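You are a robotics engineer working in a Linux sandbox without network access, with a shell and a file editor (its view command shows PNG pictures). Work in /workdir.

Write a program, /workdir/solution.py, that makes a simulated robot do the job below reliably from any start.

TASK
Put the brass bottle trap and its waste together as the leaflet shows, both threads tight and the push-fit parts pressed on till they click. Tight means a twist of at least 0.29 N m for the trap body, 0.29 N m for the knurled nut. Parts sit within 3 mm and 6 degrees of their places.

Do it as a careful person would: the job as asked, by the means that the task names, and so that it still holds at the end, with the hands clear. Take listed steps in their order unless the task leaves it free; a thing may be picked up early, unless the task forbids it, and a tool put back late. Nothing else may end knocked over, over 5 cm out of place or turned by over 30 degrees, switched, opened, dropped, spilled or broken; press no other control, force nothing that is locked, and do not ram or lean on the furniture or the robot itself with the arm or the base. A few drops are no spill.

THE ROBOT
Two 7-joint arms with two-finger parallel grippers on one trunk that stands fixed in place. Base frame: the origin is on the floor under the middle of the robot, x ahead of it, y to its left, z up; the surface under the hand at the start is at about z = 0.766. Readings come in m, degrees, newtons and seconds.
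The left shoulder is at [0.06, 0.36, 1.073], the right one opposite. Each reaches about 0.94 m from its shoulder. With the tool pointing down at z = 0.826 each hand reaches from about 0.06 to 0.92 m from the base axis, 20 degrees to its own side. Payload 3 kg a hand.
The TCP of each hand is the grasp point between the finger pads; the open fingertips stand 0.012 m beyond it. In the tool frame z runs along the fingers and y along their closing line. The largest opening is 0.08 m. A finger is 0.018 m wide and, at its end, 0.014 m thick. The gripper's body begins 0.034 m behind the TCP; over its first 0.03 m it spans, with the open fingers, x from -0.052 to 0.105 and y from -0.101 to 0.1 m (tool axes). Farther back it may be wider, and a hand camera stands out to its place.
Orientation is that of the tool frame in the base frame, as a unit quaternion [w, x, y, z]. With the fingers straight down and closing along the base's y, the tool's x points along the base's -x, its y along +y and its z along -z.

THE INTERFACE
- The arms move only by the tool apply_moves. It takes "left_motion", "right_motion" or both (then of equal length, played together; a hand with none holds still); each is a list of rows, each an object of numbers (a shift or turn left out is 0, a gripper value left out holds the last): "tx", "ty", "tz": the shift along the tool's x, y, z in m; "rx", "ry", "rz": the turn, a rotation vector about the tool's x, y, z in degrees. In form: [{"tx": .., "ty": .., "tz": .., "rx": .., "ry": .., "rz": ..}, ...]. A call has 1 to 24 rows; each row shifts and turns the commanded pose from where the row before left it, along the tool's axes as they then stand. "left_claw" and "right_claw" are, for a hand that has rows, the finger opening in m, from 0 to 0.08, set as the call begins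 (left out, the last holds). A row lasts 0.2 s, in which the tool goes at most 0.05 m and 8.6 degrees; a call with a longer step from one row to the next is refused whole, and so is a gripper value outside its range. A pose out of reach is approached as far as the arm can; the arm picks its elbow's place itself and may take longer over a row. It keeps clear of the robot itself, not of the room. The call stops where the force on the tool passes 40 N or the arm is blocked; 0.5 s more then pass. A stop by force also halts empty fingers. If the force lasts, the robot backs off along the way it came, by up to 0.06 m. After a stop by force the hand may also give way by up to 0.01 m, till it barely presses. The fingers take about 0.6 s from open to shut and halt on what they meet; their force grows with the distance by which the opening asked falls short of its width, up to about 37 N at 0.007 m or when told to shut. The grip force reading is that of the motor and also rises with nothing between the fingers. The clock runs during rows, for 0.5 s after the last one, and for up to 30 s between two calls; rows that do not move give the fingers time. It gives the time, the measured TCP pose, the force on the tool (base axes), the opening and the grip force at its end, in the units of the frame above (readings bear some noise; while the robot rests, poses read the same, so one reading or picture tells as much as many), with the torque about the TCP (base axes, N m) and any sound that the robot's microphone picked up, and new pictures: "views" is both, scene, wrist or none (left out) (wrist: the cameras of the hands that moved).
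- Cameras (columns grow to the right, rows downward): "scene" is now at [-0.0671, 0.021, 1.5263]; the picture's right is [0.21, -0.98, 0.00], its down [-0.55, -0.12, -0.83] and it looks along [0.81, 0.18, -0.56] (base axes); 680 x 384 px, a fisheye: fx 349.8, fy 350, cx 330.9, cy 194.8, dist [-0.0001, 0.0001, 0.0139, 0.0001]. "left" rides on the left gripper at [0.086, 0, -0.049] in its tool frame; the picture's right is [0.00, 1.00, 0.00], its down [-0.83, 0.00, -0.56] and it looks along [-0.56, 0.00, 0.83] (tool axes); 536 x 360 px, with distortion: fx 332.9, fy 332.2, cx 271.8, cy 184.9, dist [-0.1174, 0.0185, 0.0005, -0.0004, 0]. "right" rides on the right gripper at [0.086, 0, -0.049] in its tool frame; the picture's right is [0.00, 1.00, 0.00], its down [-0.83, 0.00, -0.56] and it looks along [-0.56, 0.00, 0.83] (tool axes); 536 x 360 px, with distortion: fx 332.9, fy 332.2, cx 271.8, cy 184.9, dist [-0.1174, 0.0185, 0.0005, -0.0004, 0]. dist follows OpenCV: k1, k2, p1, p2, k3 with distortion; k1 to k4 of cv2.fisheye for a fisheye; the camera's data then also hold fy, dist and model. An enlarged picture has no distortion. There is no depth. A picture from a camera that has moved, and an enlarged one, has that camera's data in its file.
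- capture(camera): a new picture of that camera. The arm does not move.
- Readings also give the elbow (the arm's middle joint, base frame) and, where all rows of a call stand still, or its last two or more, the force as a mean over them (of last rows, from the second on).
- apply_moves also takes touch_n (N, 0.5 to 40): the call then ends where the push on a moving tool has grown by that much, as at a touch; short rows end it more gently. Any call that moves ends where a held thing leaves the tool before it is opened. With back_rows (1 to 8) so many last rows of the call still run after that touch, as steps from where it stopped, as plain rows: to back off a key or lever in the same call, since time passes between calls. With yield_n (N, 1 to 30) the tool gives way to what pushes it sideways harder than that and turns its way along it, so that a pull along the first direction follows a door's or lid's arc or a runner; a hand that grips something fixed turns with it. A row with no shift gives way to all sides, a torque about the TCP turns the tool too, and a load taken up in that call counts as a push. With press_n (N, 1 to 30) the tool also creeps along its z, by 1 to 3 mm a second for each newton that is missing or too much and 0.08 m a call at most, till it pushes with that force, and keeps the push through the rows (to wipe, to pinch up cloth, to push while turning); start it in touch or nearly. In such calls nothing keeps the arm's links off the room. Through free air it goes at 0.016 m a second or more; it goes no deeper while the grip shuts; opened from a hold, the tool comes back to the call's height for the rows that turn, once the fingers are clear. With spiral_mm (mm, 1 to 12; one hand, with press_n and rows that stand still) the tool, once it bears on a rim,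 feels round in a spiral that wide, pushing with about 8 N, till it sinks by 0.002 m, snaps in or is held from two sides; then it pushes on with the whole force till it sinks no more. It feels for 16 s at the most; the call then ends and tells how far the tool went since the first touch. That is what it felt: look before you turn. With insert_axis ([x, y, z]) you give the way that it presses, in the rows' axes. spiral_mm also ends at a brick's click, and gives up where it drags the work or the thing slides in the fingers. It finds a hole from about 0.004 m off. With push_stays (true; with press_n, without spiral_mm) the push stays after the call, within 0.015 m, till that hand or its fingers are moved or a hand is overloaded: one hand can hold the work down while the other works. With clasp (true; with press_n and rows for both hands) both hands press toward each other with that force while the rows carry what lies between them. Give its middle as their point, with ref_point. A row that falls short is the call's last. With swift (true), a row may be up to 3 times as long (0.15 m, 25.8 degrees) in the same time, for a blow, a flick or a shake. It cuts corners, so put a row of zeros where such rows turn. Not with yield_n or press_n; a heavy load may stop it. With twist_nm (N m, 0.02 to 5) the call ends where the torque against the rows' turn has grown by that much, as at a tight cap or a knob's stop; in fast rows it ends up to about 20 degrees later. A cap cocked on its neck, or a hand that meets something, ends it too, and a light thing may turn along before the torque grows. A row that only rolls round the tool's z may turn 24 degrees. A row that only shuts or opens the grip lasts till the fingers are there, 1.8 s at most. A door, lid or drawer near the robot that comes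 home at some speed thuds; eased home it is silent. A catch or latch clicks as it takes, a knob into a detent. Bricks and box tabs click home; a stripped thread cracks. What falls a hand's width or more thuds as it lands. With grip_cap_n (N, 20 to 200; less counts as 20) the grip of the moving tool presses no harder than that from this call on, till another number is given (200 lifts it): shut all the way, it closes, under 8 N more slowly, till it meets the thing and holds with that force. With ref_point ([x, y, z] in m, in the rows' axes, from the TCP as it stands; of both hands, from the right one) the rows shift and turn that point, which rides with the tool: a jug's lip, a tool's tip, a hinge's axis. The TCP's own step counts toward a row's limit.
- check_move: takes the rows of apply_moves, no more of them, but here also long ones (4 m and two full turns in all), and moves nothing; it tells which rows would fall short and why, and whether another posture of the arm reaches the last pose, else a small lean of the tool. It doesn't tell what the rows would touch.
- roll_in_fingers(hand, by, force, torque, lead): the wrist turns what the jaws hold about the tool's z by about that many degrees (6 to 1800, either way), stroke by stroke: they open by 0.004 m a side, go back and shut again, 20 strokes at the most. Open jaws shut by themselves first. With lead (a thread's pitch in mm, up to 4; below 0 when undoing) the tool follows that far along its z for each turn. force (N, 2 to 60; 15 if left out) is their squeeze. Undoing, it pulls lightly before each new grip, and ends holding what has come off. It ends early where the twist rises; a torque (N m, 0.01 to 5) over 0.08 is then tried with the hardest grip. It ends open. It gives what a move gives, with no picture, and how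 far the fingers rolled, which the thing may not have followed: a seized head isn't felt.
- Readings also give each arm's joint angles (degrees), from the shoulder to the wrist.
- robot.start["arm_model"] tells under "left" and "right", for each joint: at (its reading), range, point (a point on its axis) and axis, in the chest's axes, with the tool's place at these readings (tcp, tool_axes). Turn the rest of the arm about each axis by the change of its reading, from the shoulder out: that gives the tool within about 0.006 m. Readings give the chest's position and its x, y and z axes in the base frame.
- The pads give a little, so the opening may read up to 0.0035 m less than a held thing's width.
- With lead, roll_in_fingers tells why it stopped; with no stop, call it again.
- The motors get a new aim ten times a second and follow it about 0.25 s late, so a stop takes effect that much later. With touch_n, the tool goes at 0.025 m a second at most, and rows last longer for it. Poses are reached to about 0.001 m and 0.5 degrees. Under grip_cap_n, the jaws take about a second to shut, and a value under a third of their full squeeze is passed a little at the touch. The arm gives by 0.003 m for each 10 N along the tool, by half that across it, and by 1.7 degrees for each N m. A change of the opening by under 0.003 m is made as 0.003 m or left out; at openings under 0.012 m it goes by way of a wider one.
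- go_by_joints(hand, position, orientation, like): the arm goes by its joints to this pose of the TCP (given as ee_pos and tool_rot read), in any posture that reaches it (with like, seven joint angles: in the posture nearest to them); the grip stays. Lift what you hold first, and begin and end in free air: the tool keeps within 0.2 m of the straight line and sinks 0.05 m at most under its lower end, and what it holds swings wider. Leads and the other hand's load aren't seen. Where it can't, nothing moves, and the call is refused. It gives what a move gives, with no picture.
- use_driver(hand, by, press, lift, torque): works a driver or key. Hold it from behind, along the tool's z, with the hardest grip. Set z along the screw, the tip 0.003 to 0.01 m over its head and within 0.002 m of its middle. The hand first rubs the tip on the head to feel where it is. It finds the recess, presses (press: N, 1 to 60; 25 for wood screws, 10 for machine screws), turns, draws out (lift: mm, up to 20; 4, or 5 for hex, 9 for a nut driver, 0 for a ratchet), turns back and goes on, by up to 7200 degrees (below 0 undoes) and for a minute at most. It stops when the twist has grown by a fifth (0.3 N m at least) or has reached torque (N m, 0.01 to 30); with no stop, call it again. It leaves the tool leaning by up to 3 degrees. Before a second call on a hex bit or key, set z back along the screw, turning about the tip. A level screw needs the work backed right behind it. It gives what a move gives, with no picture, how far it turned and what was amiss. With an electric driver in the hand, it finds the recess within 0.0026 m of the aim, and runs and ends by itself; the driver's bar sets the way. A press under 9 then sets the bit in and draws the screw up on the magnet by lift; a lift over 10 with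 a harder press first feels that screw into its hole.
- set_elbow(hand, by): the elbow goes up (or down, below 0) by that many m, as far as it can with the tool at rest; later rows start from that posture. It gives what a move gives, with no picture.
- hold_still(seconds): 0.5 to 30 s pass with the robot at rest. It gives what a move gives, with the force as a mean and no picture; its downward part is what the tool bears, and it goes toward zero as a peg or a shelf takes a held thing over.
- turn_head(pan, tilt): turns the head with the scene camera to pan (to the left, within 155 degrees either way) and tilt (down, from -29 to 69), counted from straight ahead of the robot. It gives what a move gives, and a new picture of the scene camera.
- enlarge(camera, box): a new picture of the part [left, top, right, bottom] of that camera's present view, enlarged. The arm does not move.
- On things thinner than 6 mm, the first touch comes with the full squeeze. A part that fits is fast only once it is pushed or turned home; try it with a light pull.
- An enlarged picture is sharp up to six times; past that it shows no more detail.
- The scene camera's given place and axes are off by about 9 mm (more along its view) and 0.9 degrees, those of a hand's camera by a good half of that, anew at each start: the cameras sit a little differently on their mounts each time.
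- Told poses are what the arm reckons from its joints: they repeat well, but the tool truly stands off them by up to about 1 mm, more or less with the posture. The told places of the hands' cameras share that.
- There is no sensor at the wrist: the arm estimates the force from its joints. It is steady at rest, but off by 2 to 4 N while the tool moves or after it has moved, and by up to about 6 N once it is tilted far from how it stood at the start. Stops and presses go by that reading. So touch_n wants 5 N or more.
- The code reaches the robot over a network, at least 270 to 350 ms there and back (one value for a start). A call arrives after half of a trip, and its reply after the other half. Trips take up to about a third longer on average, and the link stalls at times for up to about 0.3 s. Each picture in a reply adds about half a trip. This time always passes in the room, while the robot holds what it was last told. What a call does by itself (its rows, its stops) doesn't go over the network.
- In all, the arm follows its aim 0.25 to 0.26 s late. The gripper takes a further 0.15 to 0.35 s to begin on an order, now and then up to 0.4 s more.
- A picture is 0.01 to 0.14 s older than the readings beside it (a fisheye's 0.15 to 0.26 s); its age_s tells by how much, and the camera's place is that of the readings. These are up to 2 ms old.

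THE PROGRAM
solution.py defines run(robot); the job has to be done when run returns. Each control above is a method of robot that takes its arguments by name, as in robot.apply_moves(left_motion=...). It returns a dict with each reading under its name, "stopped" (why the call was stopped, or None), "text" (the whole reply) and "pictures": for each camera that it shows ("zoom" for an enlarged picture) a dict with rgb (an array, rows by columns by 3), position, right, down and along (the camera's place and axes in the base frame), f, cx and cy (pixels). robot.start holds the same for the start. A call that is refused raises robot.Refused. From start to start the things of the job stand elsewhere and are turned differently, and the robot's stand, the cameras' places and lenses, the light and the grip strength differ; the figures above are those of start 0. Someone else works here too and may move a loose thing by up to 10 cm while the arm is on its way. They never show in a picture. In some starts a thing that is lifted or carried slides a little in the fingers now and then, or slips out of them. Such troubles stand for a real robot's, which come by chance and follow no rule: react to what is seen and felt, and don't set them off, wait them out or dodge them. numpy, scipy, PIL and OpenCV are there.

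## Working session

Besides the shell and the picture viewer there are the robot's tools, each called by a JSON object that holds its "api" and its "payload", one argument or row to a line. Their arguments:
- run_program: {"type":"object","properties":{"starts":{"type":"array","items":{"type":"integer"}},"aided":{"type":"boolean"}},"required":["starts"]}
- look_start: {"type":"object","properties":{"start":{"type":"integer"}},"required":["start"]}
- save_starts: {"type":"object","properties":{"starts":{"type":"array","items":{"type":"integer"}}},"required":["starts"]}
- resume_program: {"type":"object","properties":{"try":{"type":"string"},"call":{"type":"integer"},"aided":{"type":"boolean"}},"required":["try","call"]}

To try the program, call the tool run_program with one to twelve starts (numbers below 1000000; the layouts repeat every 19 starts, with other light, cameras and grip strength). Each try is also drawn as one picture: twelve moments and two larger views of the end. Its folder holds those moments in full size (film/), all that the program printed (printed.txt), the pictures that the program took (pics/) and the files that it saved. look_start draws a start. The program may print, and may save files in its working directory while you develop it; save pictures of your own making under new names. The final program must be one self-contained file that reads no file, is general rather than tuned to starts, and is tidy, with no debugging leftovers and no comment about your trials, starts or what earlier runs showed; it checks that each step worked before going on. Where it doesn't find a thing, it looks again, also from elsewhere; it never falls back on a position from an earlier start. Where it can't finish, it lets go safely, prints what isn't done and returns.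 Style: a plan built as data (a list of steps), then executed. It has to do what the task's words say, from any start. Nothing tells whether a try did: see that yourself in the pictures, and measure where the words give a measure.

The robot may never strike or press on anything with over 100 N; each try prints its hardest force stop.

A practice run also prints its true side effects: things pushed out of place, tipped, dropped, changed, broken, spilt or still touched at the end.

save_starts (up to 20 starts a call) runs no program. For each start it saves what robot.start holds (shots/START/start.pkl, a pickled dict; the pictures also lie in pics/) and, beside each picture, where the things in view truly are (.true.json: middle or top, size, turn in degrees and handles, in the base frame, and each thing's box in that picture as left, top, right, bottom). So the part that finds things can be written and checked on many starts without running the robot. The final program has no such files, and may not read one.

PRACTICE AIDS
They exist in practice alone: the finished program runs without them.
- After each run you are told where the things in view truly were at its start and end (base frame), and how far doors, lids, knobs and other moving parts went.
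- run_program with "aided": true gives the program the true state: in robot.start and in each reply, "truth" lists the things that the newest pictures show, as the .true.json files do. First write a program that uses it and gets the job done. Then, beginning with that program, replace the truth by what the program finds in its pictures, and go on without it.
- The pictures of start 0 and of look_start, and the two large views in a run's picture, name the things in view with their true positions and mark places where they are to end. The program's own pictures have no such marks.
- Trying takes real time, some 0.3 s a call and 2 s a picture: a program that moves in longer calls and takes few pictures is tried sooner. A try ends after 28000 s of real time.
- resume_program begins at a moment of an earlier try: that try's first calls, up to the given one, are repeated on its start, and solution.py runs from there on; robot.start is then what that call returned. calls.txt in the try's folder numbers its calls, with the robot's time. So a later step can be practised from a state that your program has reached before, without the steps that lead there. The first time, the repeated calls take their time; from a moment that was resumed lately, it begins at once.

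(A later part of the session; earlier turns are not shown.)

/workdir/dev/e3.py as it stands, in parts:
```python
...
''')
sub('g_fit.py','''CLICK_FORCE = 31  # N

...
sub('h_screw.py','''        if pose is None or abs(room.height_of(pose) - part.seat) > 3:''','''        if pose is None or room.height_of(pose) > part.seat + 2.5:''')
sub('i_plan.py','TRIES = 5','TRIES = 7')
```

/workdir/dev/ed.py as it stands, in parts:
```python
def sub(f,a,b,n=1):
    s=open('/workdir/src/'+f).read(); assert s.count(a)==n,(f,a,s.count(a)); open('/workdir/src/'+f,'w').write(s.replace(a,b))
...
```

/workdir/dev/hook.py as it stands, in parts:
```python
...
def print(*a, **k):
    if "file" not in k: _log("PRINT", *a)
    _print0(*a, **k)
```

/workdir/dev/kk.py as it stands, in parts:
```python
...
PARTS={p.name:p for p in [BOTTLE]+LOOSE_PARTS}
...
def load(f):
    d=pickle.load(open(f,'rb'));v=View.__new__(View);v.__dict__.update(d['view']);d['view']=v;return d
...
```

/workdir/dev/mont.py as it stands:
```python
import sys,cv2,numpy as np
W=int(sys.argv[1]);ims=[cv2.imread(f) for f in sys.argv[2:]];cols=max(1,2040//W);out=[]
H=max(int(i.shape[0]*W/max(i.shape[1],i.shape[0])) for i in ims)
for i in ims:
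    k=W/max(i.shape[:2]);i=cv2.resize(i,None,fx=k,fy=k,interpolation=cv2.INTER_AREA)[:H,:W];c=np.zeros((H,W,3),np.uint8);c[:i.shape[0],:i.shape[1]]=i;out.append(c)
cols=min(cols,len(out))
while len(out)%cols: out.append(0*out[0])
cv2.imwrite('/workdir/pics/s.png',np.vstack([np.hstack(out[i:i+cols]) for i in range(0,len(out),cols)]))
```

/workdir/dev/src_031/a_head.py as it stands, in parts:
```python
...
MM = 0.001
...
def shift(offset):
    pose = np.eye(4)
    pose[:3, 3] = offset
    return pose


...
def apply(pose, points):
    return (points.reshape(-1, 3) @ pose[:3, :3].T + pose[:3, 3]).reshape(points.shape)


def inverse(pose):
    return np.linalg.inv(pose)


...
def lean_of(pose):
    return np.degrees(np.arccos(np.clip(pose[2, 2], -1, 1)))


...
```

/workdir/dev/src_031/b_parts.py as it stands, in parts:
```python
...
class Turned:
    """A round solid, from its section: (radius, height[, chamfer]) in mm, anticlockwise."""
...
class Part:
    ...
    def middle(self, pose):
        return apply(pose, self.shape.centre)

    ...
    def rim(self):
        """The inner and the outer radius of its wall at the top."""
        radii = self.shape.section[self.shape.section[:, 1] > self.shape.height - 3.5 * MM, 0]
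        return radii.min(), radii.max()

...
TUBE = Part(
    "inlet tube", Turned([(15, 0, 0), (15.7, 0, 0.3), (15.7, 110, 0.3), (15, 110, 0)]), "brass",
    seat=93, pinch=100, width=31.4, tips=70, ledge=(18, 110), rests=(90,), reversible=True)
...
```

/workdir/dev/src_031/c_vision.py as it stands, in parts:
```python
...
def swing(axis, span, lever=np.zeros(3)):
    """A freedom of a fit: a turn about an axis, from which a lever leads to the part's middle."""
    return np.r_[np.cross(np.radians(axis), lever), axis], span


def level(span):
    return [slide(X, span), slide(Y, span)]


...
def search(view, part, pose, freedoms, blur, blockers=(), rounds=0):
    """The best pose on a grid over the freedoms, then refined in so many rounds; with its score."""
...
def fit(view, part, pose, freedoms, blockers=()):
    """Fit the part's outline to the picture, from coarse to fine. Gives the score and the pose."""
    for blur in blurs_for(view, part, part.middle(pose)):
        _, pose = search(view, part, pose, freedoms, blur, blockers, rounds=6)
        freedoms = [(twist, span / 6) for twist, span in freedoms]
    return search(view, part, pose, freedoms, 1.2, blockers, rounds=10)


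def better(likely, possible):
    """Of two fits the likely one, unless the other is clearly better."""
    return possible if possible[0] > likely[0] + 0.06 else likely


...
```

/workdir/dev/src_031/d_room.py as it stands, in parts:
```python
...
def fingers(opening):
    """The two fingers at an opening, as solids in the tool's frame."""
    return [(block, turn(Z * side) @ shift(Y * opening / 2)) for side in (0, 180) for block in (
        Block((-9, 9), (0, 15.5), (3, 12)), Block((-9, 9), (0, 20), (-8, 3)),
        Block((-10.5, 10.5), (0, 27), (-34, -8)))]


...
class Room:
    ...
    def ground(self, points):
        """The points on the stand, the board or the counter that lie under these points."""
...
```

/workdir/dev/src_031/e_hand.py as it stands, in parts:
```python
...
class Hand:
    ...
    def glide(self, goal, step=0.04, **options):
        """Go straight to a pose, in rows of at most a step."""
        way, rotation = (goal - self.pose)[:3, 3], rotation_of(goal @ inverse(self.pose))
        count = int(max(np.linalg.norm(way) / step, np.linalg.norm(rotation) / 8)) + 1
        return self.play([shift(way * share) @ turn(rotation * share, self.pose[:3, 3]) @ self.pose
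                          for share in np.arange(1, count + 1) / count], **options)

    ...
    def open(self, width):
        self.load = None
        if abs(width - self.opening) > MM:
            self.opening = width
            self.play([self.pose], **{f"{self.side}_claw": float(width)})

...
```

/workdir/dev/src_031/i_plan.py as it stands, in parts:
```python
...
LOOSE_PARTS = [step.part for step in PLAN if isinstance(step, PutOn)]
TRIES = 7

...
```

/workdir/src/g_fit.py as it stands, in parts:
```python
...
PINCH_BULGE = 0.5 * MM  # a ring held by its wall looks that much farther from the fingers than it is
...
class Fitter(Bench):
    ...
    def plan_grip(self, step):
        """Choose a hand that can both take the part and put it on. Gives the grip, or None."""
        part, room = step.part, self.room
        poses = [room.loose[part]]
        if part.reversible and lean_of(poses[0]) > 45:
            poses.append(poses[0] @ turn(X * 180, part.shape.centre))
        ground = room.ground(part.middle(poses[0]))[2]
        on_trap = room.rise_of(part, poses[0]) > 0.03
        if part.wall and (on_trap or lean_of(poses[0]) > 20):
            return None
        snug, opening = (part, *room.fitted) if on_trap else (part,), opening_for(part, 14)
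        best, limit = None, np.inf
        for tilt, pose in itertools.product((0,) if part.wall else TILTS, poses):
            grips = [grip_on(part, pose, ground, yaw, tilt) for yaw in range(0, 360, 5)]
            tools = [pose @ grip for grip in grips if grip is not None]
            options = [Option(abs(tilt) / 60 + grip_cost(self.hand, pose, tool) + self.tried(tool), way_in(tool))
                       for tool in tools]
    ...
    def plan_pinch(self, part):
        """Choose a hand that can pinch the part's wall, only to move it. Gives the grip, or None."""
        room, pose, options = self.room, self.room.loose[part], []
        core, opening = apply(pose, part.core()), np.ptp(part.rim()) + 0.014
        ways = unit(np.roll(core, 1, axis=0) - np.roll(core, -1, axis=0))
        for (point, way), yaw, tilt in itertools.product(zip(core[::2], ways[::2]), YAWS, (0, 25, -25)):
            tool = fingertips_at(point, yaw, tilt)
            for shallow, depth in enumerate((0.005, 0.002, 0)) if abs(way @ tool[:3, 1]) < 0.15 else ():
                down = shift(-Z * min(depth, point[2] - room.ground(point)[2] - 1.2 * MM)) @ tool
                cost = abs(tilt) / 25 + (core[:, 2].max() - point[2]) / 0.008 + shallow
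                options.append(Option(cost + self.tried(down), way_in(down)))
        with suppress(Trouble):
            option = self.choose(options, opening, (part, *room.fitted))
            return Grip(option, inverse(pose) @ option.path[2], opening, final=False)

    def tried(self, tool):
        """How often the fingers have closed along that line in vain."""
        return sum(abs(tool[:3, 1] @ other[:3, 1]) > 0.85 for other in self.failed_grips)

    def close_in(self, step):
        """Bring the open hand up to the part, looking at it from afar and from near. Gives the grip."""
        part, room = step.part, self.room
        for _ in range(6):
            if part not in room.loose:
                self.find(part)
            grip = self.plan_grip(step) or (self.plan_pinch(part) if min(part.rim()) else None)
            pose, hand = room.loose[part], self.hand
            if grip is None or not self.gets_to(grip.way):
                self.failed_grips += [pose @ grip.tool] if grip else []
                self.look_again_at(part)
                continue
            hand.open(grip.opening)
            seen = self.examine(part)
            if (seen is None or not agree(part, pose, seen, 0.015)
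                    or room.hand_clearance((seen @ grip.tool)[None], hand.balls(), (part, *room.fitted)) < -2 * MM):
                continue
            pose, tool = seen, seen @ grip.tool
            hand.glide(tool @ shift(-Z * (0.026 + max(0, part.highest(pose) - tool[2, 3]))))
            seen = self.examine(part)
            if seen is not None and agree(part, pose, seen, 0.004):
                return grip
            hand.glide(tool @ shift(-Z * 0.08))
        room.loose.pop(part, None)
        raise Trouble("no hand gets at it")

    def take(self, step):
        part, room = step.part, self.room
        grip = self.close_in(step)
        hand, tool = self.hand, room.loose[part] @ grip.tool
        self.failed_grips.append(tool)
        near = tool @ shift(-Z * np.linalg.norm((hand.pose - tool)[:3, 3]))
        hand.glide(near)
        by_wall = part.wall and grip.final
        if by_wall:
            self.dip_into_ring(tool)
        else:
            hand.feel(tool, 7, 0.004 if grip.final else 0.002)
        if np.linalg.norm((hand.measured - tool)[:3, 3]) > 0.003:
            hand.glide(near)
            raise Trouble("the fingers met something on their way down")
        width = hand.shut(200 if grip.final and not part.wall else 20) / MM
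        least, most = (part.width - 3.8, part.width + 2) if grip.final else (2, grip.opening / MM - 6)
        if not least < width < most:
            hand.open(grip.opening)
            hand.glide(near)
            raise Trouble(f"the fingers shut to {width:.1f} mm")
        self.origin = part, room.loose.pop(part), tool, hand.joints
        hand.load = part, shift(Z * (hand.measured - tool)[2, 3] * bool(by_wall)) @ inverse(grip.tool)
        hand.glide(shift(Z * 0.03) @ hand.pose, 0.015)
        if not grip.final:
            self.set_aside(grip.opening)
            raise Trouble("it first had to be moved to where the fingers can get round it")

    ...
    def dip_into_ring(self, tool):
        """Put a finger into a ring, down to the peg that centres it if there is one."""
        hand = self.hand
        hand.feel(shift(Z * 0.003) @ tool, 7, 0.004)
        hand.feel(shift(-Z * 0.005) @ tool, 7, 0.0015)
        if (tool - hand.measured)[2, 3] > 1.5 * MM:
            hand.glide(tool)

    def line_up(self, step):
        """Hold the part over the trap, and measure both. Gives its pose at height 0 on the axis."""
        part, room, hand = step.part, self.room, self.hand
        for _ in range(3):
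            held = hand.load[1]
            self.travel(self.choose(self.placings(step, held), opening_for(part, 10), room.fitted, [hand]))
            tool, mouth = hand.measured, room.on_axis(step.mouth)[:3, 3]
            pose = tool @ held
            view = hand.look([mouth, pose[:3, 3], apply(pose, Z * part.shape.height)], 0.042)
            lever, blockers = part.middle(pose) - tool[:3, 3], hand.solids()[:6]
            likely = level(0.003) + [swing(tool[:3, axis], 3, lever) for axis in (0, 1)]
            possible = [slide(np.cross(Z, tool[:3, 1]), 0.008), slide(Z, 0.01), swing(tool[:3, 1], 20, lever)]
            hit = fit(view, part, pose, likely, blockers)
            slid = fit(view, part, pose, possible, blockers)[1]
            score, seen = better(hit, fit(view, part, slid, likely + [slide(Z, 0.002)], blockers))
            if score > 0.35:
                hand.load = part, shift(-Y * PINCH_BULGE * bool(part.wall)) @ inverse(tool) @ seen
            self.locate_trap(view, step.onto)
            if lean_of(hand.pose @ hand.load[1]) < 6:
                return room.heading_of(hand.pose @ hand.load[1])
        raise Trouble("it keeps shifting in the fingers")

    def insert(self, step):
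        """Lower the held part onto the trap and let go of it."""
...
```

View /workdir/pics/s.png

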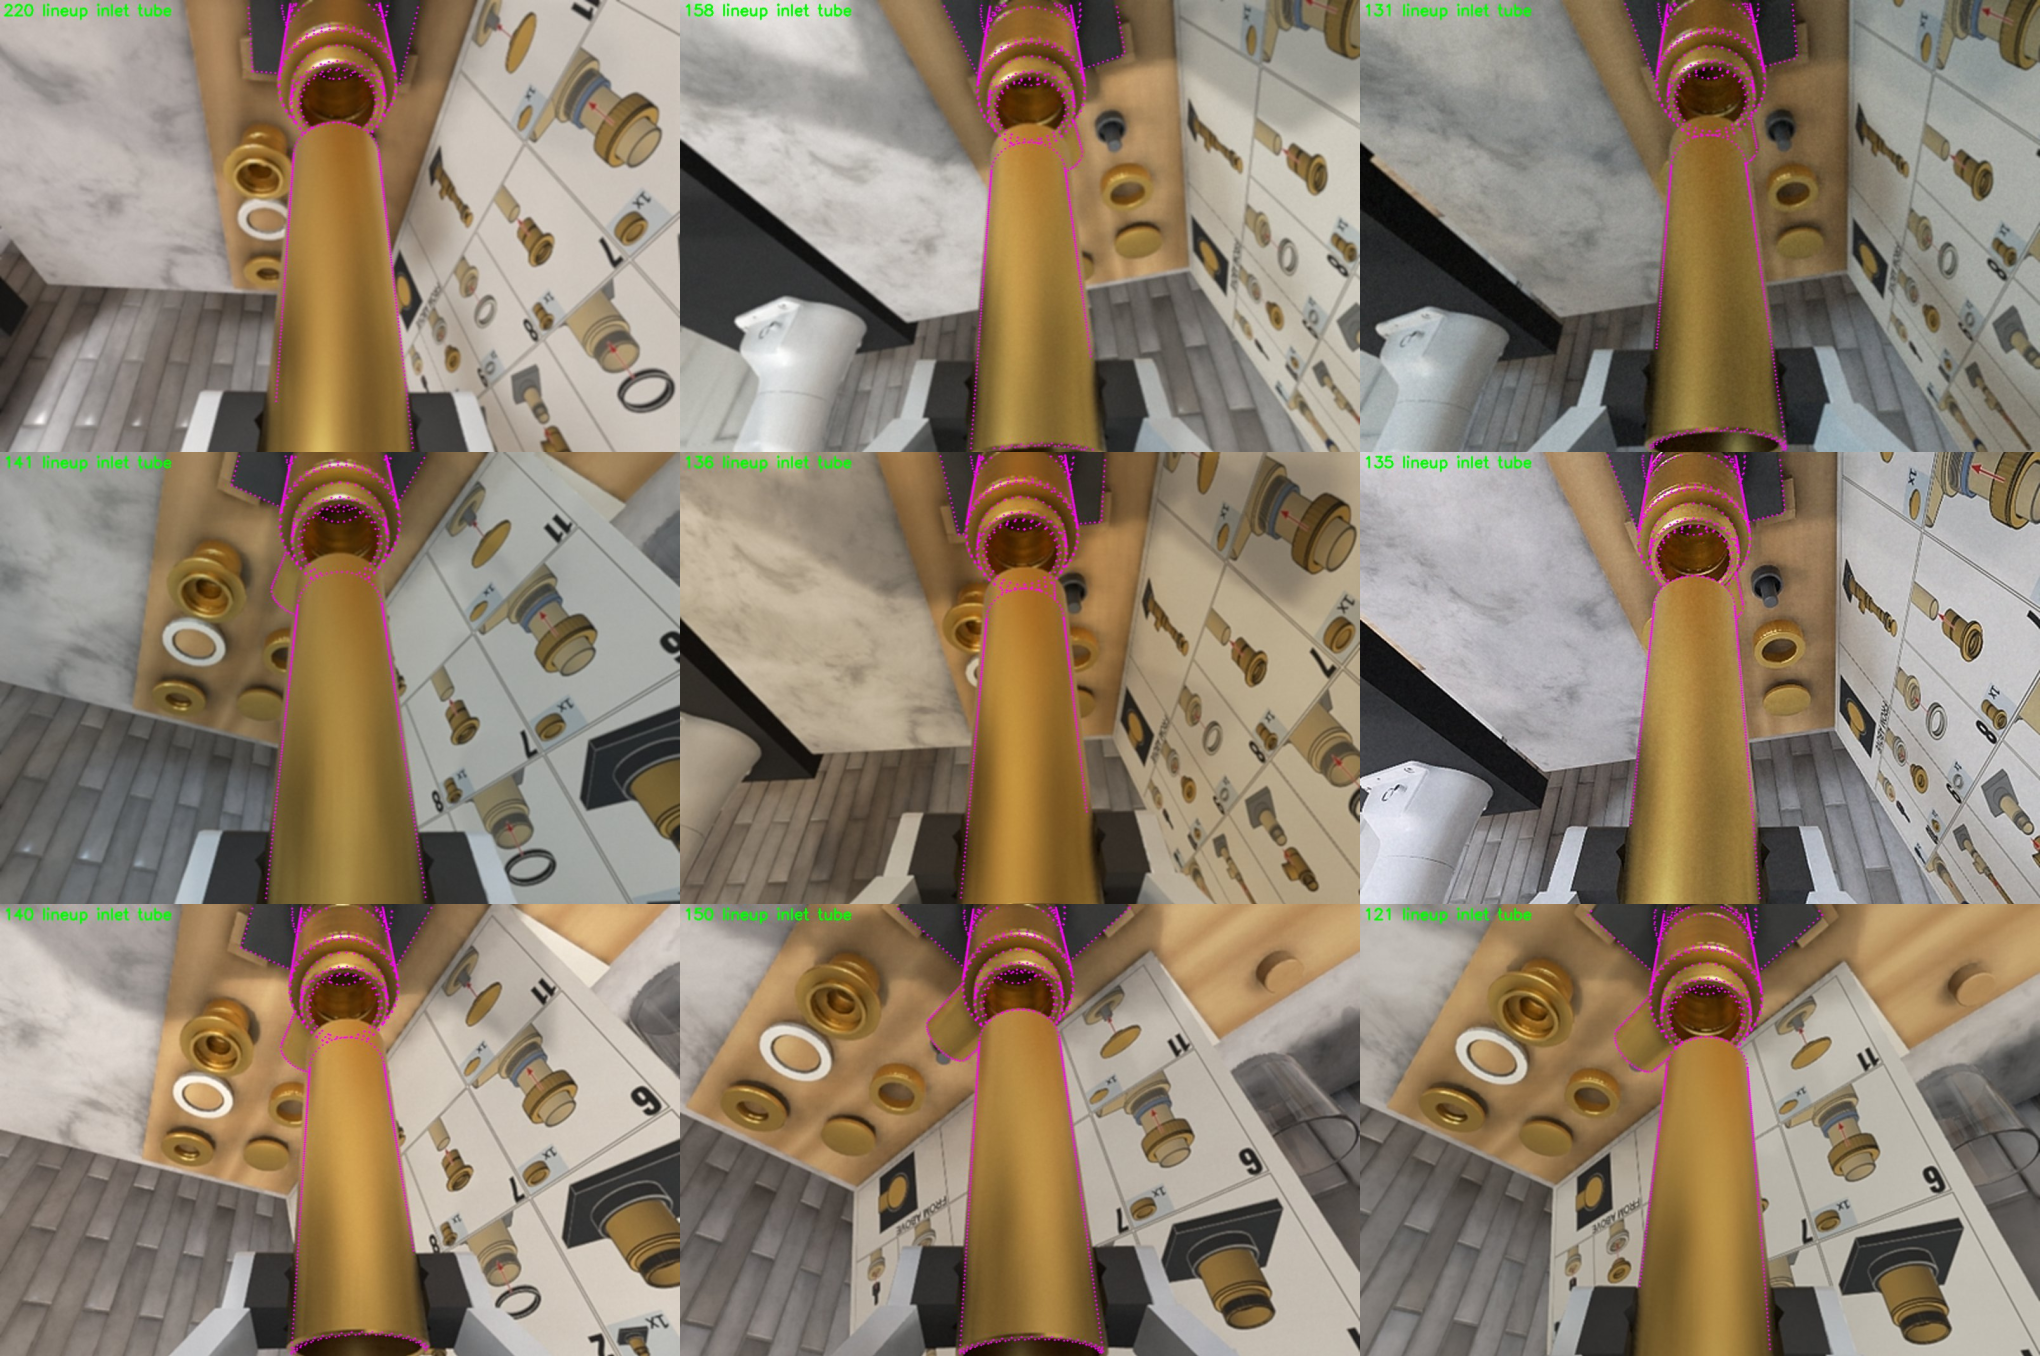

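```bash
cd /workdir/dev; cat > t_line.py <<'E'
from kk import *
import sys
cv2.setNumThreads(1)
fs=[f for f in sorted(glob.glob('/workdir/runs/02[69]_*/k*_lineup.pkl')+glob.glob('/workdir/runs/031_*/k*_lineup.pkl'))]
out=[]
for f in fs:
    d=load(f)
    if d['part']!='inlet tube': continue
    out.append(f);v=d['view'];st=d['state'];af=d['after'];tool=af['tool'];pose=tool@st['load'][1]
    bl=[(a,tool@p) for a,p in fingers(af['width'])]
    row=[]
    for r in (15.3,15.5,15.7,15.9):
        part=replace(TUBE,shape=Turned([(15, 0, 0), (r, 0, 0.1), (r, 110, 0.1), (15, 110, 0)]))
        lever=part.middle(pose)-tool[:3,3]
        s,T=fit(v,part,pose,level(0.001)+[swing(tool[:3,a],1,lever) for a in (0,1)],bl)
        row.append('%.2f %s'%(s,(tool[:3,:3].T@(T-pose)[:3,3]*1e3)[:2].round(1)))
    print(f[14:-11],'w%.1f'%(af['width']*1e3),' | '.join(row),'was',(tool[:3,:3].T@(tool@af['load'][1]-pose)[:3,3]*1e3)[:2].round(1),flush=True)
pickle.dump(out,open('/tmp/tubes.pkl','wb'))
E
python3 t_line.py
```

```text
026_start206/k0126 w31.5 0.63 [ 1.9 -0. ] | 0.69 [ 1.5 -0.1] | 0.69 [1.4 0. ] | 0.69 [1.1 0.2] was [1.5 0.1]
026_start207/k0141 w31.4 0.65 [-0.3 -0.9] | 0.72 [-0.5 -0.7] | 0.72 [-0.5 -0.6] | 0.72 [-0.6 -0.6] was [-0.2 -0.5]
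026_start208/k0134 w31.7 0.68 [ 0.3 -1.4] | 0.74 [ 0.1 -1.3] | 0.74 [-0.2 -1.3] | 0.73 [-0.4 -1. ] was [ 0.1 -1.2]
026_start209/k0130 w31.7 0.63 [ 1.6 -0.4] | 0.67 [ 1.3 -0.6] | 0.66 [ 0.9 -0.5] | 0.66 [ 0.8 -0.5] was [ 1.1 -0.5]
026_start210/k0136 w31.6 0.61 [0.1 0.2] | 0.64 [-0.3  0.3] | 0.63 [-0.5  0.4] | 0.62 [-0.7  0.4] was [-0.4  0.5]
026_start211/k0123 w31.2 0.70 [1.6 0.8] | 0.78 [1.1 0.8] | 0.79 [0.7 0.8] | 0.79 [0.3 0.9] was [0.8 0.9]
026_start212/k0127 w31.5 0.55 [ 1.7 -0.2] | 0.59 [ 1.5 -0.3] | 0.53 [1.6 0.7] | 0.50 [1.9 2.2] was [-7.6  0.1]
029_start213/k0151 w31.7 0.62 [-0.4 -0.5] | 0.64 [-0.6 -0.6] | 0.64 [-0.9 -0.7] | 0.63 [-1.3 -0.8] was [-1.1 -0.5]
029_start214/k0133 w31.3 0.65 [1.2 1.2] | 0.66 [0.7 1.2] | 0.68 [0.3 1.3] | 0.67 [0.  1.2] was [-4.4  0.5]
029_start215/k0121 w31.7 0.65 [-0.5  0.5] | 0.72 [-0.8  0.6] | 0.73 [-0.8  0.9] | 0.72 [-0.9  0.9] was [-0.6  0.9]
029_start216/k0127 w31.5 0.59 [ 0.2 -0.8] | 0.62 [ 0.1 -0.9] | 0.62 [-0.  -0.9] | 0.62 [-0.  -0.2] was [ 0.3 -0.9]
029_start217/k0122 w31.8 0.62 [ 1.3 -0.4] | 0.69 [ 0.4 -0.5] | 0.69 [ 0.2 -0.4] | 0.69 [ 0.1 -0.3] was [ 0.5 -0.4]
029_start218/k0137 w31.8 0.67 [ 1.  -1.1] | 0.74 [ 0.5 -1. ] | 0.74 [ 0.2 -1.1] | 0.74 [ 0.1 -1. ] was [ 0.4 -1. ]
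029_start219/k0126 w31.8 0.61 [1.6 1.8] | 0.63 [1.2 1.7] | 0.60 [1.  1.4] | 0.59 [0.8 1.1] was [-5.5  2.6]
029_start220/k0149 w31.9 0.64 [ 0.6 -0.6] | 0.70 [ 0.5 -0.6] | 0.70 [ 0.2 -0.5] | 0.70 [-0.1 -0.3] was [ 0.2 -0.4]
031_start221/k0220 w31.7 0.58 [-0.5 -0.8] | 0.62 [-0.8 -0.7] | 0.59 [-0.8 -1. ] | 0.50 [-0.4 -4. ] was [-0.4 -1.1]
031_start222/k0158 w31.3 0.59 [2.5 0.4] | 0.64 [2.3 0.6] | 0.64 [1.9 0.4] | 0.65 [1.9 0.6] was [-6.9 -0.1]
031_start223/k0131 w31.7 0.52 [-0.2 -2.7] | 0.49 [-6.4 -3. ] | 0.49 [-6.9 -3. ] | 0.49 [-8.3 -2.9] was [-8.4 -1.7]
031_start224/k0141 w31.8 0.59 [ 1.  -1.1] | 0.63 [ 0.7 -1. ] | 0.62 [ 0.6 -0.9] | 0.61 [ 0.3 -0.8] was [-6.4 -0.3]
031_start225/k0136 w31.7 0.56 [1.5 0.8] | 0.59 [1.5 0.8] | 0.57 [1.5 0.9] | 0.58 [1.2 1.3] was [-8.2  1.2]
031_start226/k0135 w31.7 0.58 [-0.7  0.4] | 0.64 [-0.7  0.3] | 0.66 [-0.6 -0.2] | 0.67 [-0.8 -0.4] was [-0.4 -0.3]
031_start227/k0140 w31.8 0.64 [-0.6 -0.6] | 0.65 [-0.8 -0.4] | 0.64 [-1.3 -0.3] | 0.63 [-1.6 -0.2] was [-8.8  0.8]
031_start227/k0150 w31.8 0.70 [ 4.2 -0.6] | 0.75 [ 3.9 -0.7] | 0.76 [ 3.5 -0.6] | 0.76 [ 3.1 -0.6] was [ 3.6 -0.6]
```

```bash
cd /workdir/dev; cat > t_line2.py <<'E'
from kk import *
import sys,time
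cv2.setNumThreads(1)
fs=sorted(sum([glob.glob('/workdir/runs/%s/k*_lineup.pkl'%a) for a in sys.argv[1].split(',')],[]))
for f in fs:
    d=load(f)
    if len(sys.argv)>2 and d['part'][:3] not in sys.argv[2]: continue
    part=PARTS[d['part']];v=d['view'];st=d['state'];af=d['after'];tool=af['tool'];pose=tool@st['load'][1]
    bl=[(a,tool@p) for a,p in fingers(af['width'])]
    lever=part.middle(pose)-tool[:3,3];t0=time.time()
    still=search(v,part,pose,level(0.001)+[swing(tool[:3,a],0.7,lever) for a in (0,1)],1.2,bl,rounds=10);t1=time.time()-t0
    was=tool@shift(Y*PINCH_BULGE*bool(part.wall))@af['load'][1]
    s=search(v,part,was,level(0.0001),1.2,bl,rounds=3)[0]
    F=lambda T:(tool[:3,:3].T@(T-pose)[:3,3]*1e3).round(1)
    diff=np.linalg.norm((still[1]-was)[:2,3])*1e3
    if diff>0.7 or part is TUBE: print(f[14:-11],part.name[:6],'%.1fs'%t1,'still %.2f'%still[0],F(still[1]),'was %.2f'%s,F(was),'CHANGED %.1f'%diff if s<still[0]+.06 and diff>0.7 else '',flush=True)
E
python3 t_line2.py '026_*,029_*,031_*'
```

```text
026_start206/k0126 inlet  0.1s still 0.70 [ 1.3  0.1 -0.3] was 0.69 [ 1.5  0.1 -0.4] 
026_start207/k0141 inlet  0.1s still 0.72 [-0.7 -0.8  0.2] was 0.72 [-0.2 -0.5 -0. ] 
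026_start207/k0289 waste  0.1s still 0.32 [ 2.3  0.3 -0.6] was 0.65 [-1.4  0.4  3.6] 
026_start208/k0134 inlet  0.1s still 0.73 [-0.  -1.3  0. ] was 0.75 [ 0.1 -1.2 -0.1] 
026_start208/k0360 hair c 0.1s still 0.60 [-0.   0.4 -0. ] was 0.59 [-0.8  0.4 -0. ] CHANGED 0.8
026_start209/k0130 inlet  0.1s still 0.68 [ 0.9 -0.6 -0.2] was 0.67 [ 1.1 -0.5 -0.3] 
026_start210/k0136 inlet  0.1s still 0.62 [-0.5  0.6  0.1] was 0.63 [-0.4  0.5  0.1] 
026_start211/k0123 inlet  0.1s still 0.77 [ 0.3  0.6 -0.7] was 0.79 [ 0.8  0.9 -2.2] CHANGED 1.6
026_start212/k0066 trap b 0.1s still 0.34 [ 3.  -0.7 -0.8] was 0.58 [ 0.6 -0.7  3.8] 
026_start212/k0127 inlet  0.1s still 0.58 [ 1.1  0.2 -0.3] was 0.55 [-7.6  0.1  1.9] CHANGED 9.0
029_start213/k0151 inlet  0.1s still 0.62 [-1.  -0.4  0.3] was 0.71 [-1.1 -0.5  3.8] 
029_start213/k0289 waste  0.1s still 0.61 [-1.3  0.1  0.4] was 0.61 [-2.1  0.1  0.6] CHANGED 0.8
029_start214/k0046 black  0.1s still 0.35 [1.5 1.1 0.5] was 0.66 [-0.7  2.7 -0.8] 
029_start214/k0133 inlet  0.1s still 0.64 [ 0.4  1.3 -0.1] was 0.63 [-4.4  0.5  1.2] CHANGED 5.0
029_start214/k0358 hair c 0.1s still 0.62 [-0.7 -0.4 -0. ] was 0.59 [-1.3 -0.8 -0. ] CHANGED 0.7
029_start215/k0121 inlet  0.1s still 0.73 [-1.   0.6  0.2] was 0.74 [-0.6  0.9  0.1] 
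029_start215/k0326 hair c 0.1s still 0.51 [ 0.3 -1.   0.4] was 0.51 [-0.  -1.5 -0. ] CHANGED 0.7
029_start216/k0127 inlet  0.1s still 0.64 [-0.1 -0.2  0. ] was 0.62 [ 0.3 -0.9 -0.2] CHANGED 0.8
029_start216/k0148 blue w 0.1s still 0.42 [-2.3 -0.7 -0. ] was 0.67 [-2.9 -1.3 -0. ] 
029_start217/k0064 trap b 0.1s still 0.56 [ 1.3 -0.5 -0. ] was 0.57 [ 0.7 -0.9 -0. ] CHANGED 0.7
029_start217/k0122 inlet  0.1s still 0.70 [ 0.2 -0.5 -0. ] was 0.70 [ 0.5 -0.4 -0.2] 
029_start217/k0289 white  0.1s still 0.48 [ 0.4  0.9 -0.5] was 0.48 [-0.3  1.2 -0.2] CHANGED 0.8
029_start218/k0137 inlet  0.1s still 0.74 [ 0.3 -1.2 -0.1] was 0.75 [ 0.4 -1.  -0.1] 
029_start218/k0272 waste  0.1s still 0.61 [-1.8  0.   0.5] was 0.63 [-2.6 -0.1  0.7] CHANGED 0.8
029_start218/k0342 flange 0.1s still 0.51 [-0.4  0.9 -0. ] was 0.56 [-2.2  0.2  2. ] CHANGED 1.9
029_start219/k0046 black  0.1s still 0.64 [-0.7  1.5  0.1] was 0.72 [-1.7  1.9  0.6] 
029_start219/k0126 inlet  0.1s still 0.57 [ 1.3  1.4 -0.4] was 0.59 [-5.5  2.6  1.4] CHANGED 7.1
029_start219/k0337 hair c 0.1s still 0.10 [-0.1  1.5 -0.1] was 0.06 [-1.2  3.4 -1.4] CHANGED 2.5
029_start219/k0359 hair c 0.1s still 0.64 [-1.1 -0.2 -0. ] was 0.65 [-2.2 -0.   1.8] CHANGED 1.0
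029_start220/k0066 trap b 0.1s still 0.59 [-0.1 -0.5 -0. ] was 0.61 [ 0.5  0.  -0. ] CHANGED 0.8
029_start220/k0149 inlet  0.1s still 0.70 [ 0.1 -0.5 -0. ] was 0.71 [ 0.2 -0.4 -0.1] 
031_start221/k0220 inlet  0.1s still 0.60 [-1.5 -0.6  0.4] was 0.62 [-0.4 -1.1 -0. ] CHANGED 1.2
031_start221/k0258 blue w 0.1s still 0.39 [-1.6 -1.3 -0. ] was 0.69 [-2.5 -2.3 -0. ] 
031_start221/k0376 waste  0.1s still 0.57 [-2.   0.   0.5] was 0.59 [-2.9  0.4  0.8] CHANGED 1.0
031_start221/k0420 flange 0.1s still 0.48 [-0.4 -2.  -0. ] was 0.52 [-0.3 -3.  -0. ] CHANGED 1.0
031_start221/k0450 hair c 0.1s still 0.54 [-0.1 -0.9 -0.1] was 0.62 [-2.7 -1.8 -1.6] 
031_start222/k0052 black  0.1s still 0.31 [ 1.6  0.5 -0.1] was 0.66 [-1.1  3.1 -0.7] 
031_start222/k0158 inlet  0.1s still 0.63 [ 1.4  0.8 -0.4] was 0.60 [-6.9 -0.1  1.7] CHANGED 8.6
031_start222/k0404 hair c 0.1s still 0.62 [ 0.5 -0.4 -0. ] was 0.61 [-0.3 -0.4 -0. ] CHANGED 0.8
031_start223/k0052 black  0.1s still 0.57 [-0.1  1.9 -0.8] was 0.66 [ 0.6  1.5 -1.3] 
031_start223/k0070 trap b 0.1s still 0.55 [ 1.1  0.1 -0. ] was 0.55 [ 0.3 -0.5 -0. ] CHANGED 1.0
031_start223/k0131 inlet  0.1s still 0.58 [ 0.4 -1.6 -0.1] was 0.52 [-8.4 -1.7  2.1] CHANGED 9.2
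031_start223/k0373 dome 0.1s still 0.74 [-0.6  0.2 -0. ] was 0.75 [-1.3  0.4 -0. ] CHANGED 0.7
031_start224/k0073 trap b 0.1s still 0.57 [ 0.3 -0.5 -0. ] was 0.59 [ 1.  -0.2 -0. ] CHANGED 0.9
031_start224/k0141 inlet  0.1s still 0.63 [ 0.5 -0.8 -0.1] was 0.61 [-6.4 -0.3  1.6] CHANGED 7.1
031_start225/k0136 inlet  0.1s still 0.56 [ 1.   1.5 -0.3] was 0.57 [-8.2  1.2  2.2] CHANGED 9.5
031_start225/k0351 dome 0.1s still 0.67 [-0.1 -1.3 -0. ] was 0.77 [ 0.4 -1.8 -0.9] 
031_start226/k0052 black  0.1s still 0.56 [-1.4  0.2 -0.7] was 0.66 [ 0.1 -0.5 -1.4] 
031_start226/k0135 inlet  0.1s still 0.67 [-0.8 -0.5  0.2] was 0.67 [-0.4 -0.3  0.1] 
031_start227/k0052 black  0.1s still 0.40 [ 1.7 -0.4  0.1] was 0.72 [-1.   1.  -1.1] 
031_start227/k0140 inlet  0.1s still 0.62 [-1.1 -0.2  0.3] was 0.61 [-8.8  0.8  2.2] CHANGED 8.0
031_start227/k0150 inlet  0.1s still 0.74 [ 3.5 -0.7 -0.6] was 0.75 [ 3.6 -0.6 -0.7] 
```

```bash
cd /workdir/dev; cat ed.py; cat > /tmp/e1.py <<'E'
import sys; sys.path.insert(0,'/workdir/dev')
from ed import *
G='g_fit.py'
sub(G,'''        if part.wall and (on_trap or lean_of(poses[0]) > 20):''','''        if part.wall and (on_trap or lean_of(poses[0]) > 20):''')
sub(G,'''        core, opening = apply(pose, part.core()), np.ptp(part.rim()) + 0.014
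''','''        if not min(part.rim()):
            return None
        core, opening = apply(pose, part.core()), np.ptp(part.rim()) + 0.014
''')
sub(G,'''(core[:, 2].max() - point[2]) / 0.008 + shallow''','''(core[:, 2].max() - point[2]) / 0.004 + shallow''')
sub(G,'''        """How often the fingers have closed along that line in vain."""
        return sum(abs(tool[:3, 1] @ other[:3, 1]) > 0.85 for other in self.failed_grips)
''','''        """The cost of a grip for the times that the fingers have closed there, along that line, in vain."""
        return 1.5 * sum(abs(tool[:3, 1] @ other[:3, 1]) > 0.85 and np.linalg.norm((tool - other)[:3, 3]) < 0.03
                         for other in self.failed_grips)

    def choose_grip(self, step):
        """A grip to put the part on with, or one to move it first if it lies badly. None if there is neither."""
        part, pose = step.part, self.room.loose[step.part]
        misses = sum(np.linalg.norm(other[:3, 3] - part.middle(pose)) < 0.05 for other in self.failed_grips)
        if (misses + 2 * bool(part.wall and lean_of(pose) > 5)) % 5 >= 2:
            return self.plan_pinch(part) or self.plan_grip(step)
        return self.plan_grip(step) or self.plan_pinch(part)
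''')
sub(G,'''            grip = self.plan_grip(step) or (self.plan_pinch(part) if min(part.rim()) else None)
''','''            grip = self.choose_grip(step)
''')
sub(G,'''        if np.linalg.norm((hand.measured - tool)[:3, 3]) > 0.003:
''','''        short = apply(inverse(hand.measured), tool[:3, 3])[2]
        if short > (0.003 if grip.final else 0.006):
''')
sub(G,'''shift(Z * (hand.measured - tool)[2, 3] * bool(by_wall)) @ inverse(grip.tool)''','''shift(Z * short * bool(by_wall or not grip.final)) @ inverse(grip.tool)''')
sub(G,'''        """Put a finger into a ring, down to the peg that centres it if there is one."""''','''        """Put a finger into a ring: down to the peg that centres it, or else to just over the ground."""''')
sub(G,'''            hand.glide(tool)

    def line_up''','''            hand.glide(shift(Z * 2 * MM) @ hand.pose)

    def line_up''')
sub(G,'''            if score > 0.35:
                hand.load''','''            if np.linalg.norm((seen - pose)[:3, 3]) > 0.004:
                slight = [(twist, span / 4) for twist, span in likely]
                score, seen = better(search(view, part, pose, slight, 1.2, blockers, rounds=10), (score, seen))
            if score > 0.35:
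                hand.load''')
sub('i_plan.py','TRIES = 7','TRIES = 12')
E
python3 /tmp/e1.py; cd /workdir; cat src/h_screw.py
```

```text
def sub(f,a,b,n=1):
    s=open('/workdir/src/'+f).read(); assert s.count(a)==n,(f,a,s.count(a)); open('/workdir/src/'+f,'w').write(s.replace(a,b))
def between(f,a,b,new):
    s=open('/workdir/src/'+f).read(); assert s.count(a)==1,(f,a,s.count(a)); i=s.index(a); j=s.index(b,i+len(a)) if b else len(s)
    open('/workdir/src/'+f,'w').write(s[:i]+new+s[j:])
PITCH = 2.0    # mm
TURNS = 3
TIGHT = 0.32   # N m: over the twist asked, as the arm only estimates it
AIM = 0.5      # N m
STIFF = 0.055  # N m by which the twist grows for each degree once the seal bears


class Plumber(Fitter):
    """Screwing the threaded parts tight."""

    def __init__(self, robot):
        super().__init__(robot)
        self.turned = {}

    def screw_tight(self, step):
        part, room = step.part, self.room
        self.turned.setdefault(part, 0.0)
        tool, span = self.take_up_strokes(step)
        hand, posture, roll = self.hand, self.hand.joints, lean_of(tool) > 179

        def at(angle, turned):
            """The tool at an angle along its stroke, when the part has been turned so far."""
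            height = part.seat + PITCH * max(0, TURNS - turned / 360)
            return room.on_axis(height, -angle) @ tool

        def sweep(first, last, per_row, driving):
            angles = np.linspace(first, last, int(abs(last - first) / per_row) + 2)[1:]
            hand.play([at(angle, self.turned[part] + driving * (angle - first)) for angle in angles])
            self.turned[part] += driving * (last - first)
            return last

        angle, twists = 0.0, [0.0]
        while not is_tight(twists) and len(twists) < 16:
            if angle > span - 14:
                angle = sweep(angle, 0, 22 if roll else 8.3, False)
                if abs(hand.joints - posture).max() > 5:  # the elbow creeps from stroke to stroke
                    with suppress(self.robot.Refused):
                        hand.swing_to(hand.pose, posture)
            if abs(hand.shut(step.squeeze) / MM - part.width + 1) > 3:
                hand.open(opening_for(part, 10))
                raise Trouble("the fingers do not get hold of it")
            free = 360 * TURNS - 6 - self.turned[part]
            if free > 3:
                angle = sweep(angle, min(span, angle + free), 12 if roll else 8.3, True)
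                hand.open(opening_for(part, 10))
            else:
                angle = sweep(angle, angle + max(4.5, 2 + (AIM - max(0, twists[-1])) / STIFF), 2, True)
                twists.append(self.let_go_and_weigh(part))
        if not roll:
            sweep(angle, 0, 8.3, False)
        hand.glide(hand.pose @ shift(-Z * 0.05), 0.02)
        if not is_tight(twists):
            raise Trouble(f"the twist is only {twists[-1]:.2f} N m")
        self.check_thread(step)

    def let_go_and_weigh(self, part):
        """The twist that the fingers hold: the drop in the torque as they open."""
        hand = self.hand
        held = hand.reading("moment")[2]
        hand.open(opening_for(part, 10))
        hand.play([hand.pose] * 3)
        return held - hand.reading("moment")[2]

    def take_up_strokes(self, step):
        """Bring a hand round the part, at the beginning of the longest stroke that it can make.

        Gives the tool's pose there in the frame of the part, and the stroke's angle.
        """
        part, room = step.part, self.room
        height = part.seat + PITCH * max(0, TURNS - self.turned[part] / 360)
        room.fitted[part] = shift(Z * (height * MM - room.fitted[part][2, 3])) @ room.fitted[part]
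        options = []
        for span, tilt, yaw in itertools.product(step.strokes, step.tilts, YAWS):
            tool = tool_pose(Z * step.grip * MM, yaw, tilt)
            tool = shift(-0.004 * tool[:3, 2] * [1, 1, 0]) @ tool
            arc = [room.on_axis(height, -angle) @ tool for angle in np.linspace(0, span, 7)]
            options.append(Option(250 / span + abs(tilt - step.tilts[0]) / 30, [arc[0] @ shift(-Z * 0.05), *arc]))
        option = self.choose(options, opening_for(part, 10), room.fitted)
        self.travel(option)
        tool = inverse(room.on_axis(height)) @ option.path[1]
        span = 6 * -rotation_of(option.path[2] @ inverse(option.path[1]))[2]
        self.hand.open(opening_for(part, 10))
        self.locate_trap(self.hand.look(part.middle(room.pose_of(part)), part.shape.reach + 0.03), part)
        if self.hand.feel(room.on_axis(height) @ tool, 8, 0.005):
            self.hand.glide(option.path[0])
            raise Trouble("the fingers met something on their way in")
        return tool, span

    def check_thread(self, step):
        """Check in a picture that the part has gone all the way down its thread."""
        part, room = step.part, self.room
        room.fitted[part] = seat = shift(Z * part.seat * MM) @ turn(Z * (step.heading or 0))
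        pose = self.inspect(PutOn(part, step.onto, part.seat + 8, part.seat, part.seat))
        room.fitted.setdefault(part, seat)
        if pose is None or room.height_of(pose) > part.seat + 2.5:
            raise Trouble("it is not screwed home")


def is_tight(twists):
    """Whether the twist was enough in three grips, or in two and well over that in one of them."""
    return sum((twist > TIGHT) + (twist > AIM - 0.05) / 2 for twist in twists) > 2
```

```bash
cd /workdir; for r in 025_start203 025_start204 026_start207 026_start212 029_start218 031_start221 031_start222 031_start228; do echo "== $r"; grep -B4 "PRINT.*slipped" runs/$r/log.txt | grep -E "apply|go_by|PRINT" | sed -E 's/F \[.*\] w/w/; s/q \[[^]]*\]//' | cut -c1-150; done
```

```text
== 025_start203
 161   381     apply r 1 {'grip_cap_n': 200, '_claw': 0.0} [ 620.7 -165.1  790.5] y20.3 l0.3 w48.9   
 162   382     apply r 3  [ 620.4 -165.5  820.2] y20.3 l0.3 w48.9   
 163   386     apply r 6  [ 620.5 -166.1  973. ] y20.1 l0.2 w0.0  stopped in row 5 (right hand): the held thing left the tool; the comma ['heard: thud
 163   386 PRINT Trying to put the knurled nut on the inlet tube: it slipped out of the fingers
== 025_start204
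 165   387     apply r 1  [ 670.2 -116.1  819.4] y15.2 l0.0 w63.0   
 166   389     apply r 8 {'touch_n': 7} [ 669.8 -115.8  789.6] y15.2 l0.1 w63.0   
 167   391     apply r 1 {'grip_cap_n': 200, '_claw': 0.0} [ 669.7 -115.9  789.7] y15.2 l0.1 w49.5   
 168   393     apply r 3  [ 670.  -116.3  819.7] y15.2 l0.2 w39.6  stopped in row 3 (right hand): the held thing left the tool; the comma 
 168   393 PRINT Trying to put the knurled nut on the inlet tube: it slipped out of the fingers
== 026_start207
 124   293     apply l 1  [804.9 192.2 909.5] y-75.0 l14.8 w45.1   
 125   296     apply l 9 {'touch_n': 7} [807.8 183.5 875. ] y-75.0 l14.8 w45.1   
 126   298     apply l 1 {'grip_cap_n': 200, '_claw': 0.0} [807.9 183.9 875. ] y-75.0 l14.8 w31.7   
 127   299     apply l 3  [807.3 183.9 905. ] y-74.9 l14.9 w0.0  stopped in row 3 (left hand): the held thing left the tool; the comman 
 127   299 PRINT Trying to put the inlet tube on the trap body: it slipped out of the fingers
== 026_start212
 292   706     apply r 1 {'grip_cap_n': 200, '_claw': 0.0} [ 532.1 -330.5  792.6] y20.1 l0.1 w56.6   
 293   707     apply r 3  [ 532.6 -330.9  822.9] y20.1 l0.1 w56.6   
 294   711     apply r 5  [ 532.5 -331.1 1022.5] y20.0 l0.1 w0.0  stopped in row 5 (right hand): the held thing left the tool; the comma ['heard: thud
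 294   711 PRINT Trying to put the flange on the waste body till it clicks: it slipped out of the fingers
== 029_start218
 385   926     apply r 3  [ 720.4 -205.7  821.6] y14.8 l14.9 w52.5   
 386   930     apply r 5  [ 720.5 -205.9 1021.4] y14.9 l14.8 w52.5   
 387   931     go_by r 0  [ 719.3  -85.4 1045.1] y27.2 l14.4 w0.3  stopped (right hand): the held thing left the tool; the commanded pose ['heard: thu
 387   931 PRINT Trying to put the dome on the hair catcher till it clicks: it slipped out of the fingers
== 031_start221
  45   125     apply l 6 {'touch_n': 7} [614.5 237.3 798. ] y-30.1 l0.1 w19.2  stopped in row 5 (left hand): the force on the tool changed by as much 
  46   126     apply l 4 {'touch_n': 7} [614.8 237.3 798. ] y-30.1 l0.2 w19.2  stopped in row 4 (left hand): the force on the tool changed by as much 
  47   129     apply l 1 {'grip_cap_n': 20, '_claw': 0.0} [615.3 237.7 798.3] y-30.1 l0.1 w4.8   
  48   130     apply l 3  [614.4 236.5 826.6] y-29.7 l0.1 w0.0  stopped in row 3 (left hand): the held thing left the tool; the comman 
  48   130 PRINT Trying to put the black seal on the bottle: it slipped out of the fingers
== 031_start222
  75   184     apply l 1 {'grip_cap_n': 200, '_claw': 0.0} [685.  191.  843.9] y-21.4 l15.1 w40.3   
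  76   186     apply l 3  [685.3 191.3 875.6] y-21.4 l15.1 w40.6   
  77   187     apply l 3  [685.7 191.8 881.7] y-21.4 l14.9 w0.0  stopped in row 1 (left hand): the held thing left the tool; the comman 
  77   187 PRINT Trying to put the trap body on the bottle: it slipped out of the fingers
 195   458     apply r 1  [ 621.  -165.4  820.4] y15.2 l0.2 w62.9   
 196   460     apply r 8 {'touch_n': 7} [ 620.  -165.5  790.9] y15.2 l0.1 w62.9   
 197   462     apply r 1 {'grip_cap_n': 200, '_claw': 0.0} [ 619.9 -165.3  791.1] y15.2 l0.2 w49.6   
 198   464     apply r 3  [ 619.8 -165.4  820.8] y15.2 l0.3 w39.4  stopped in row 3 (right hand): the held thing left the tool; the comma 
 198   464 PRINT Trying to put the knurled nut on the inlet tube: it slipped out of the fingers
 316   738     apply r 1 {'grip_cap_n': 20, '_claw': 0.0} [ 557.3 -194.2  798.3] y80.0 l0.0 w9.3   
 317   739     apply r 3  [ 557.3 -194.9  828.2] y80.0 l0.0 w9.0   
 318   743     apply r 5  [ 556.4 -194.2 1027.7] y80.0 l0.2 w0.0  stopped in row 5 (right hand): the held thing left the tool; the comma ['heard: thud
 318   743 PRINT Trying to put the white seal on the waste body: it slipped out of the fingers
== 031_start228
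  47   122     apply l 3  [517.1 239.5 828.3] y-30.3 l0.0 w4.8   
  48   125     apply l 3  [516.4 239.5 928.1] y-30.3 l0.1 w4.8   
  49   126     go_by l 0  [547.8 174.  929.3] y-35.2 l0.7 w0.0  stopped (left hand): the held thing left the tool; the commanded pose  ['heard: thud',
  49   126 PRINT Trying to put the black seal on the bottle: it slipped out of the fingers
```

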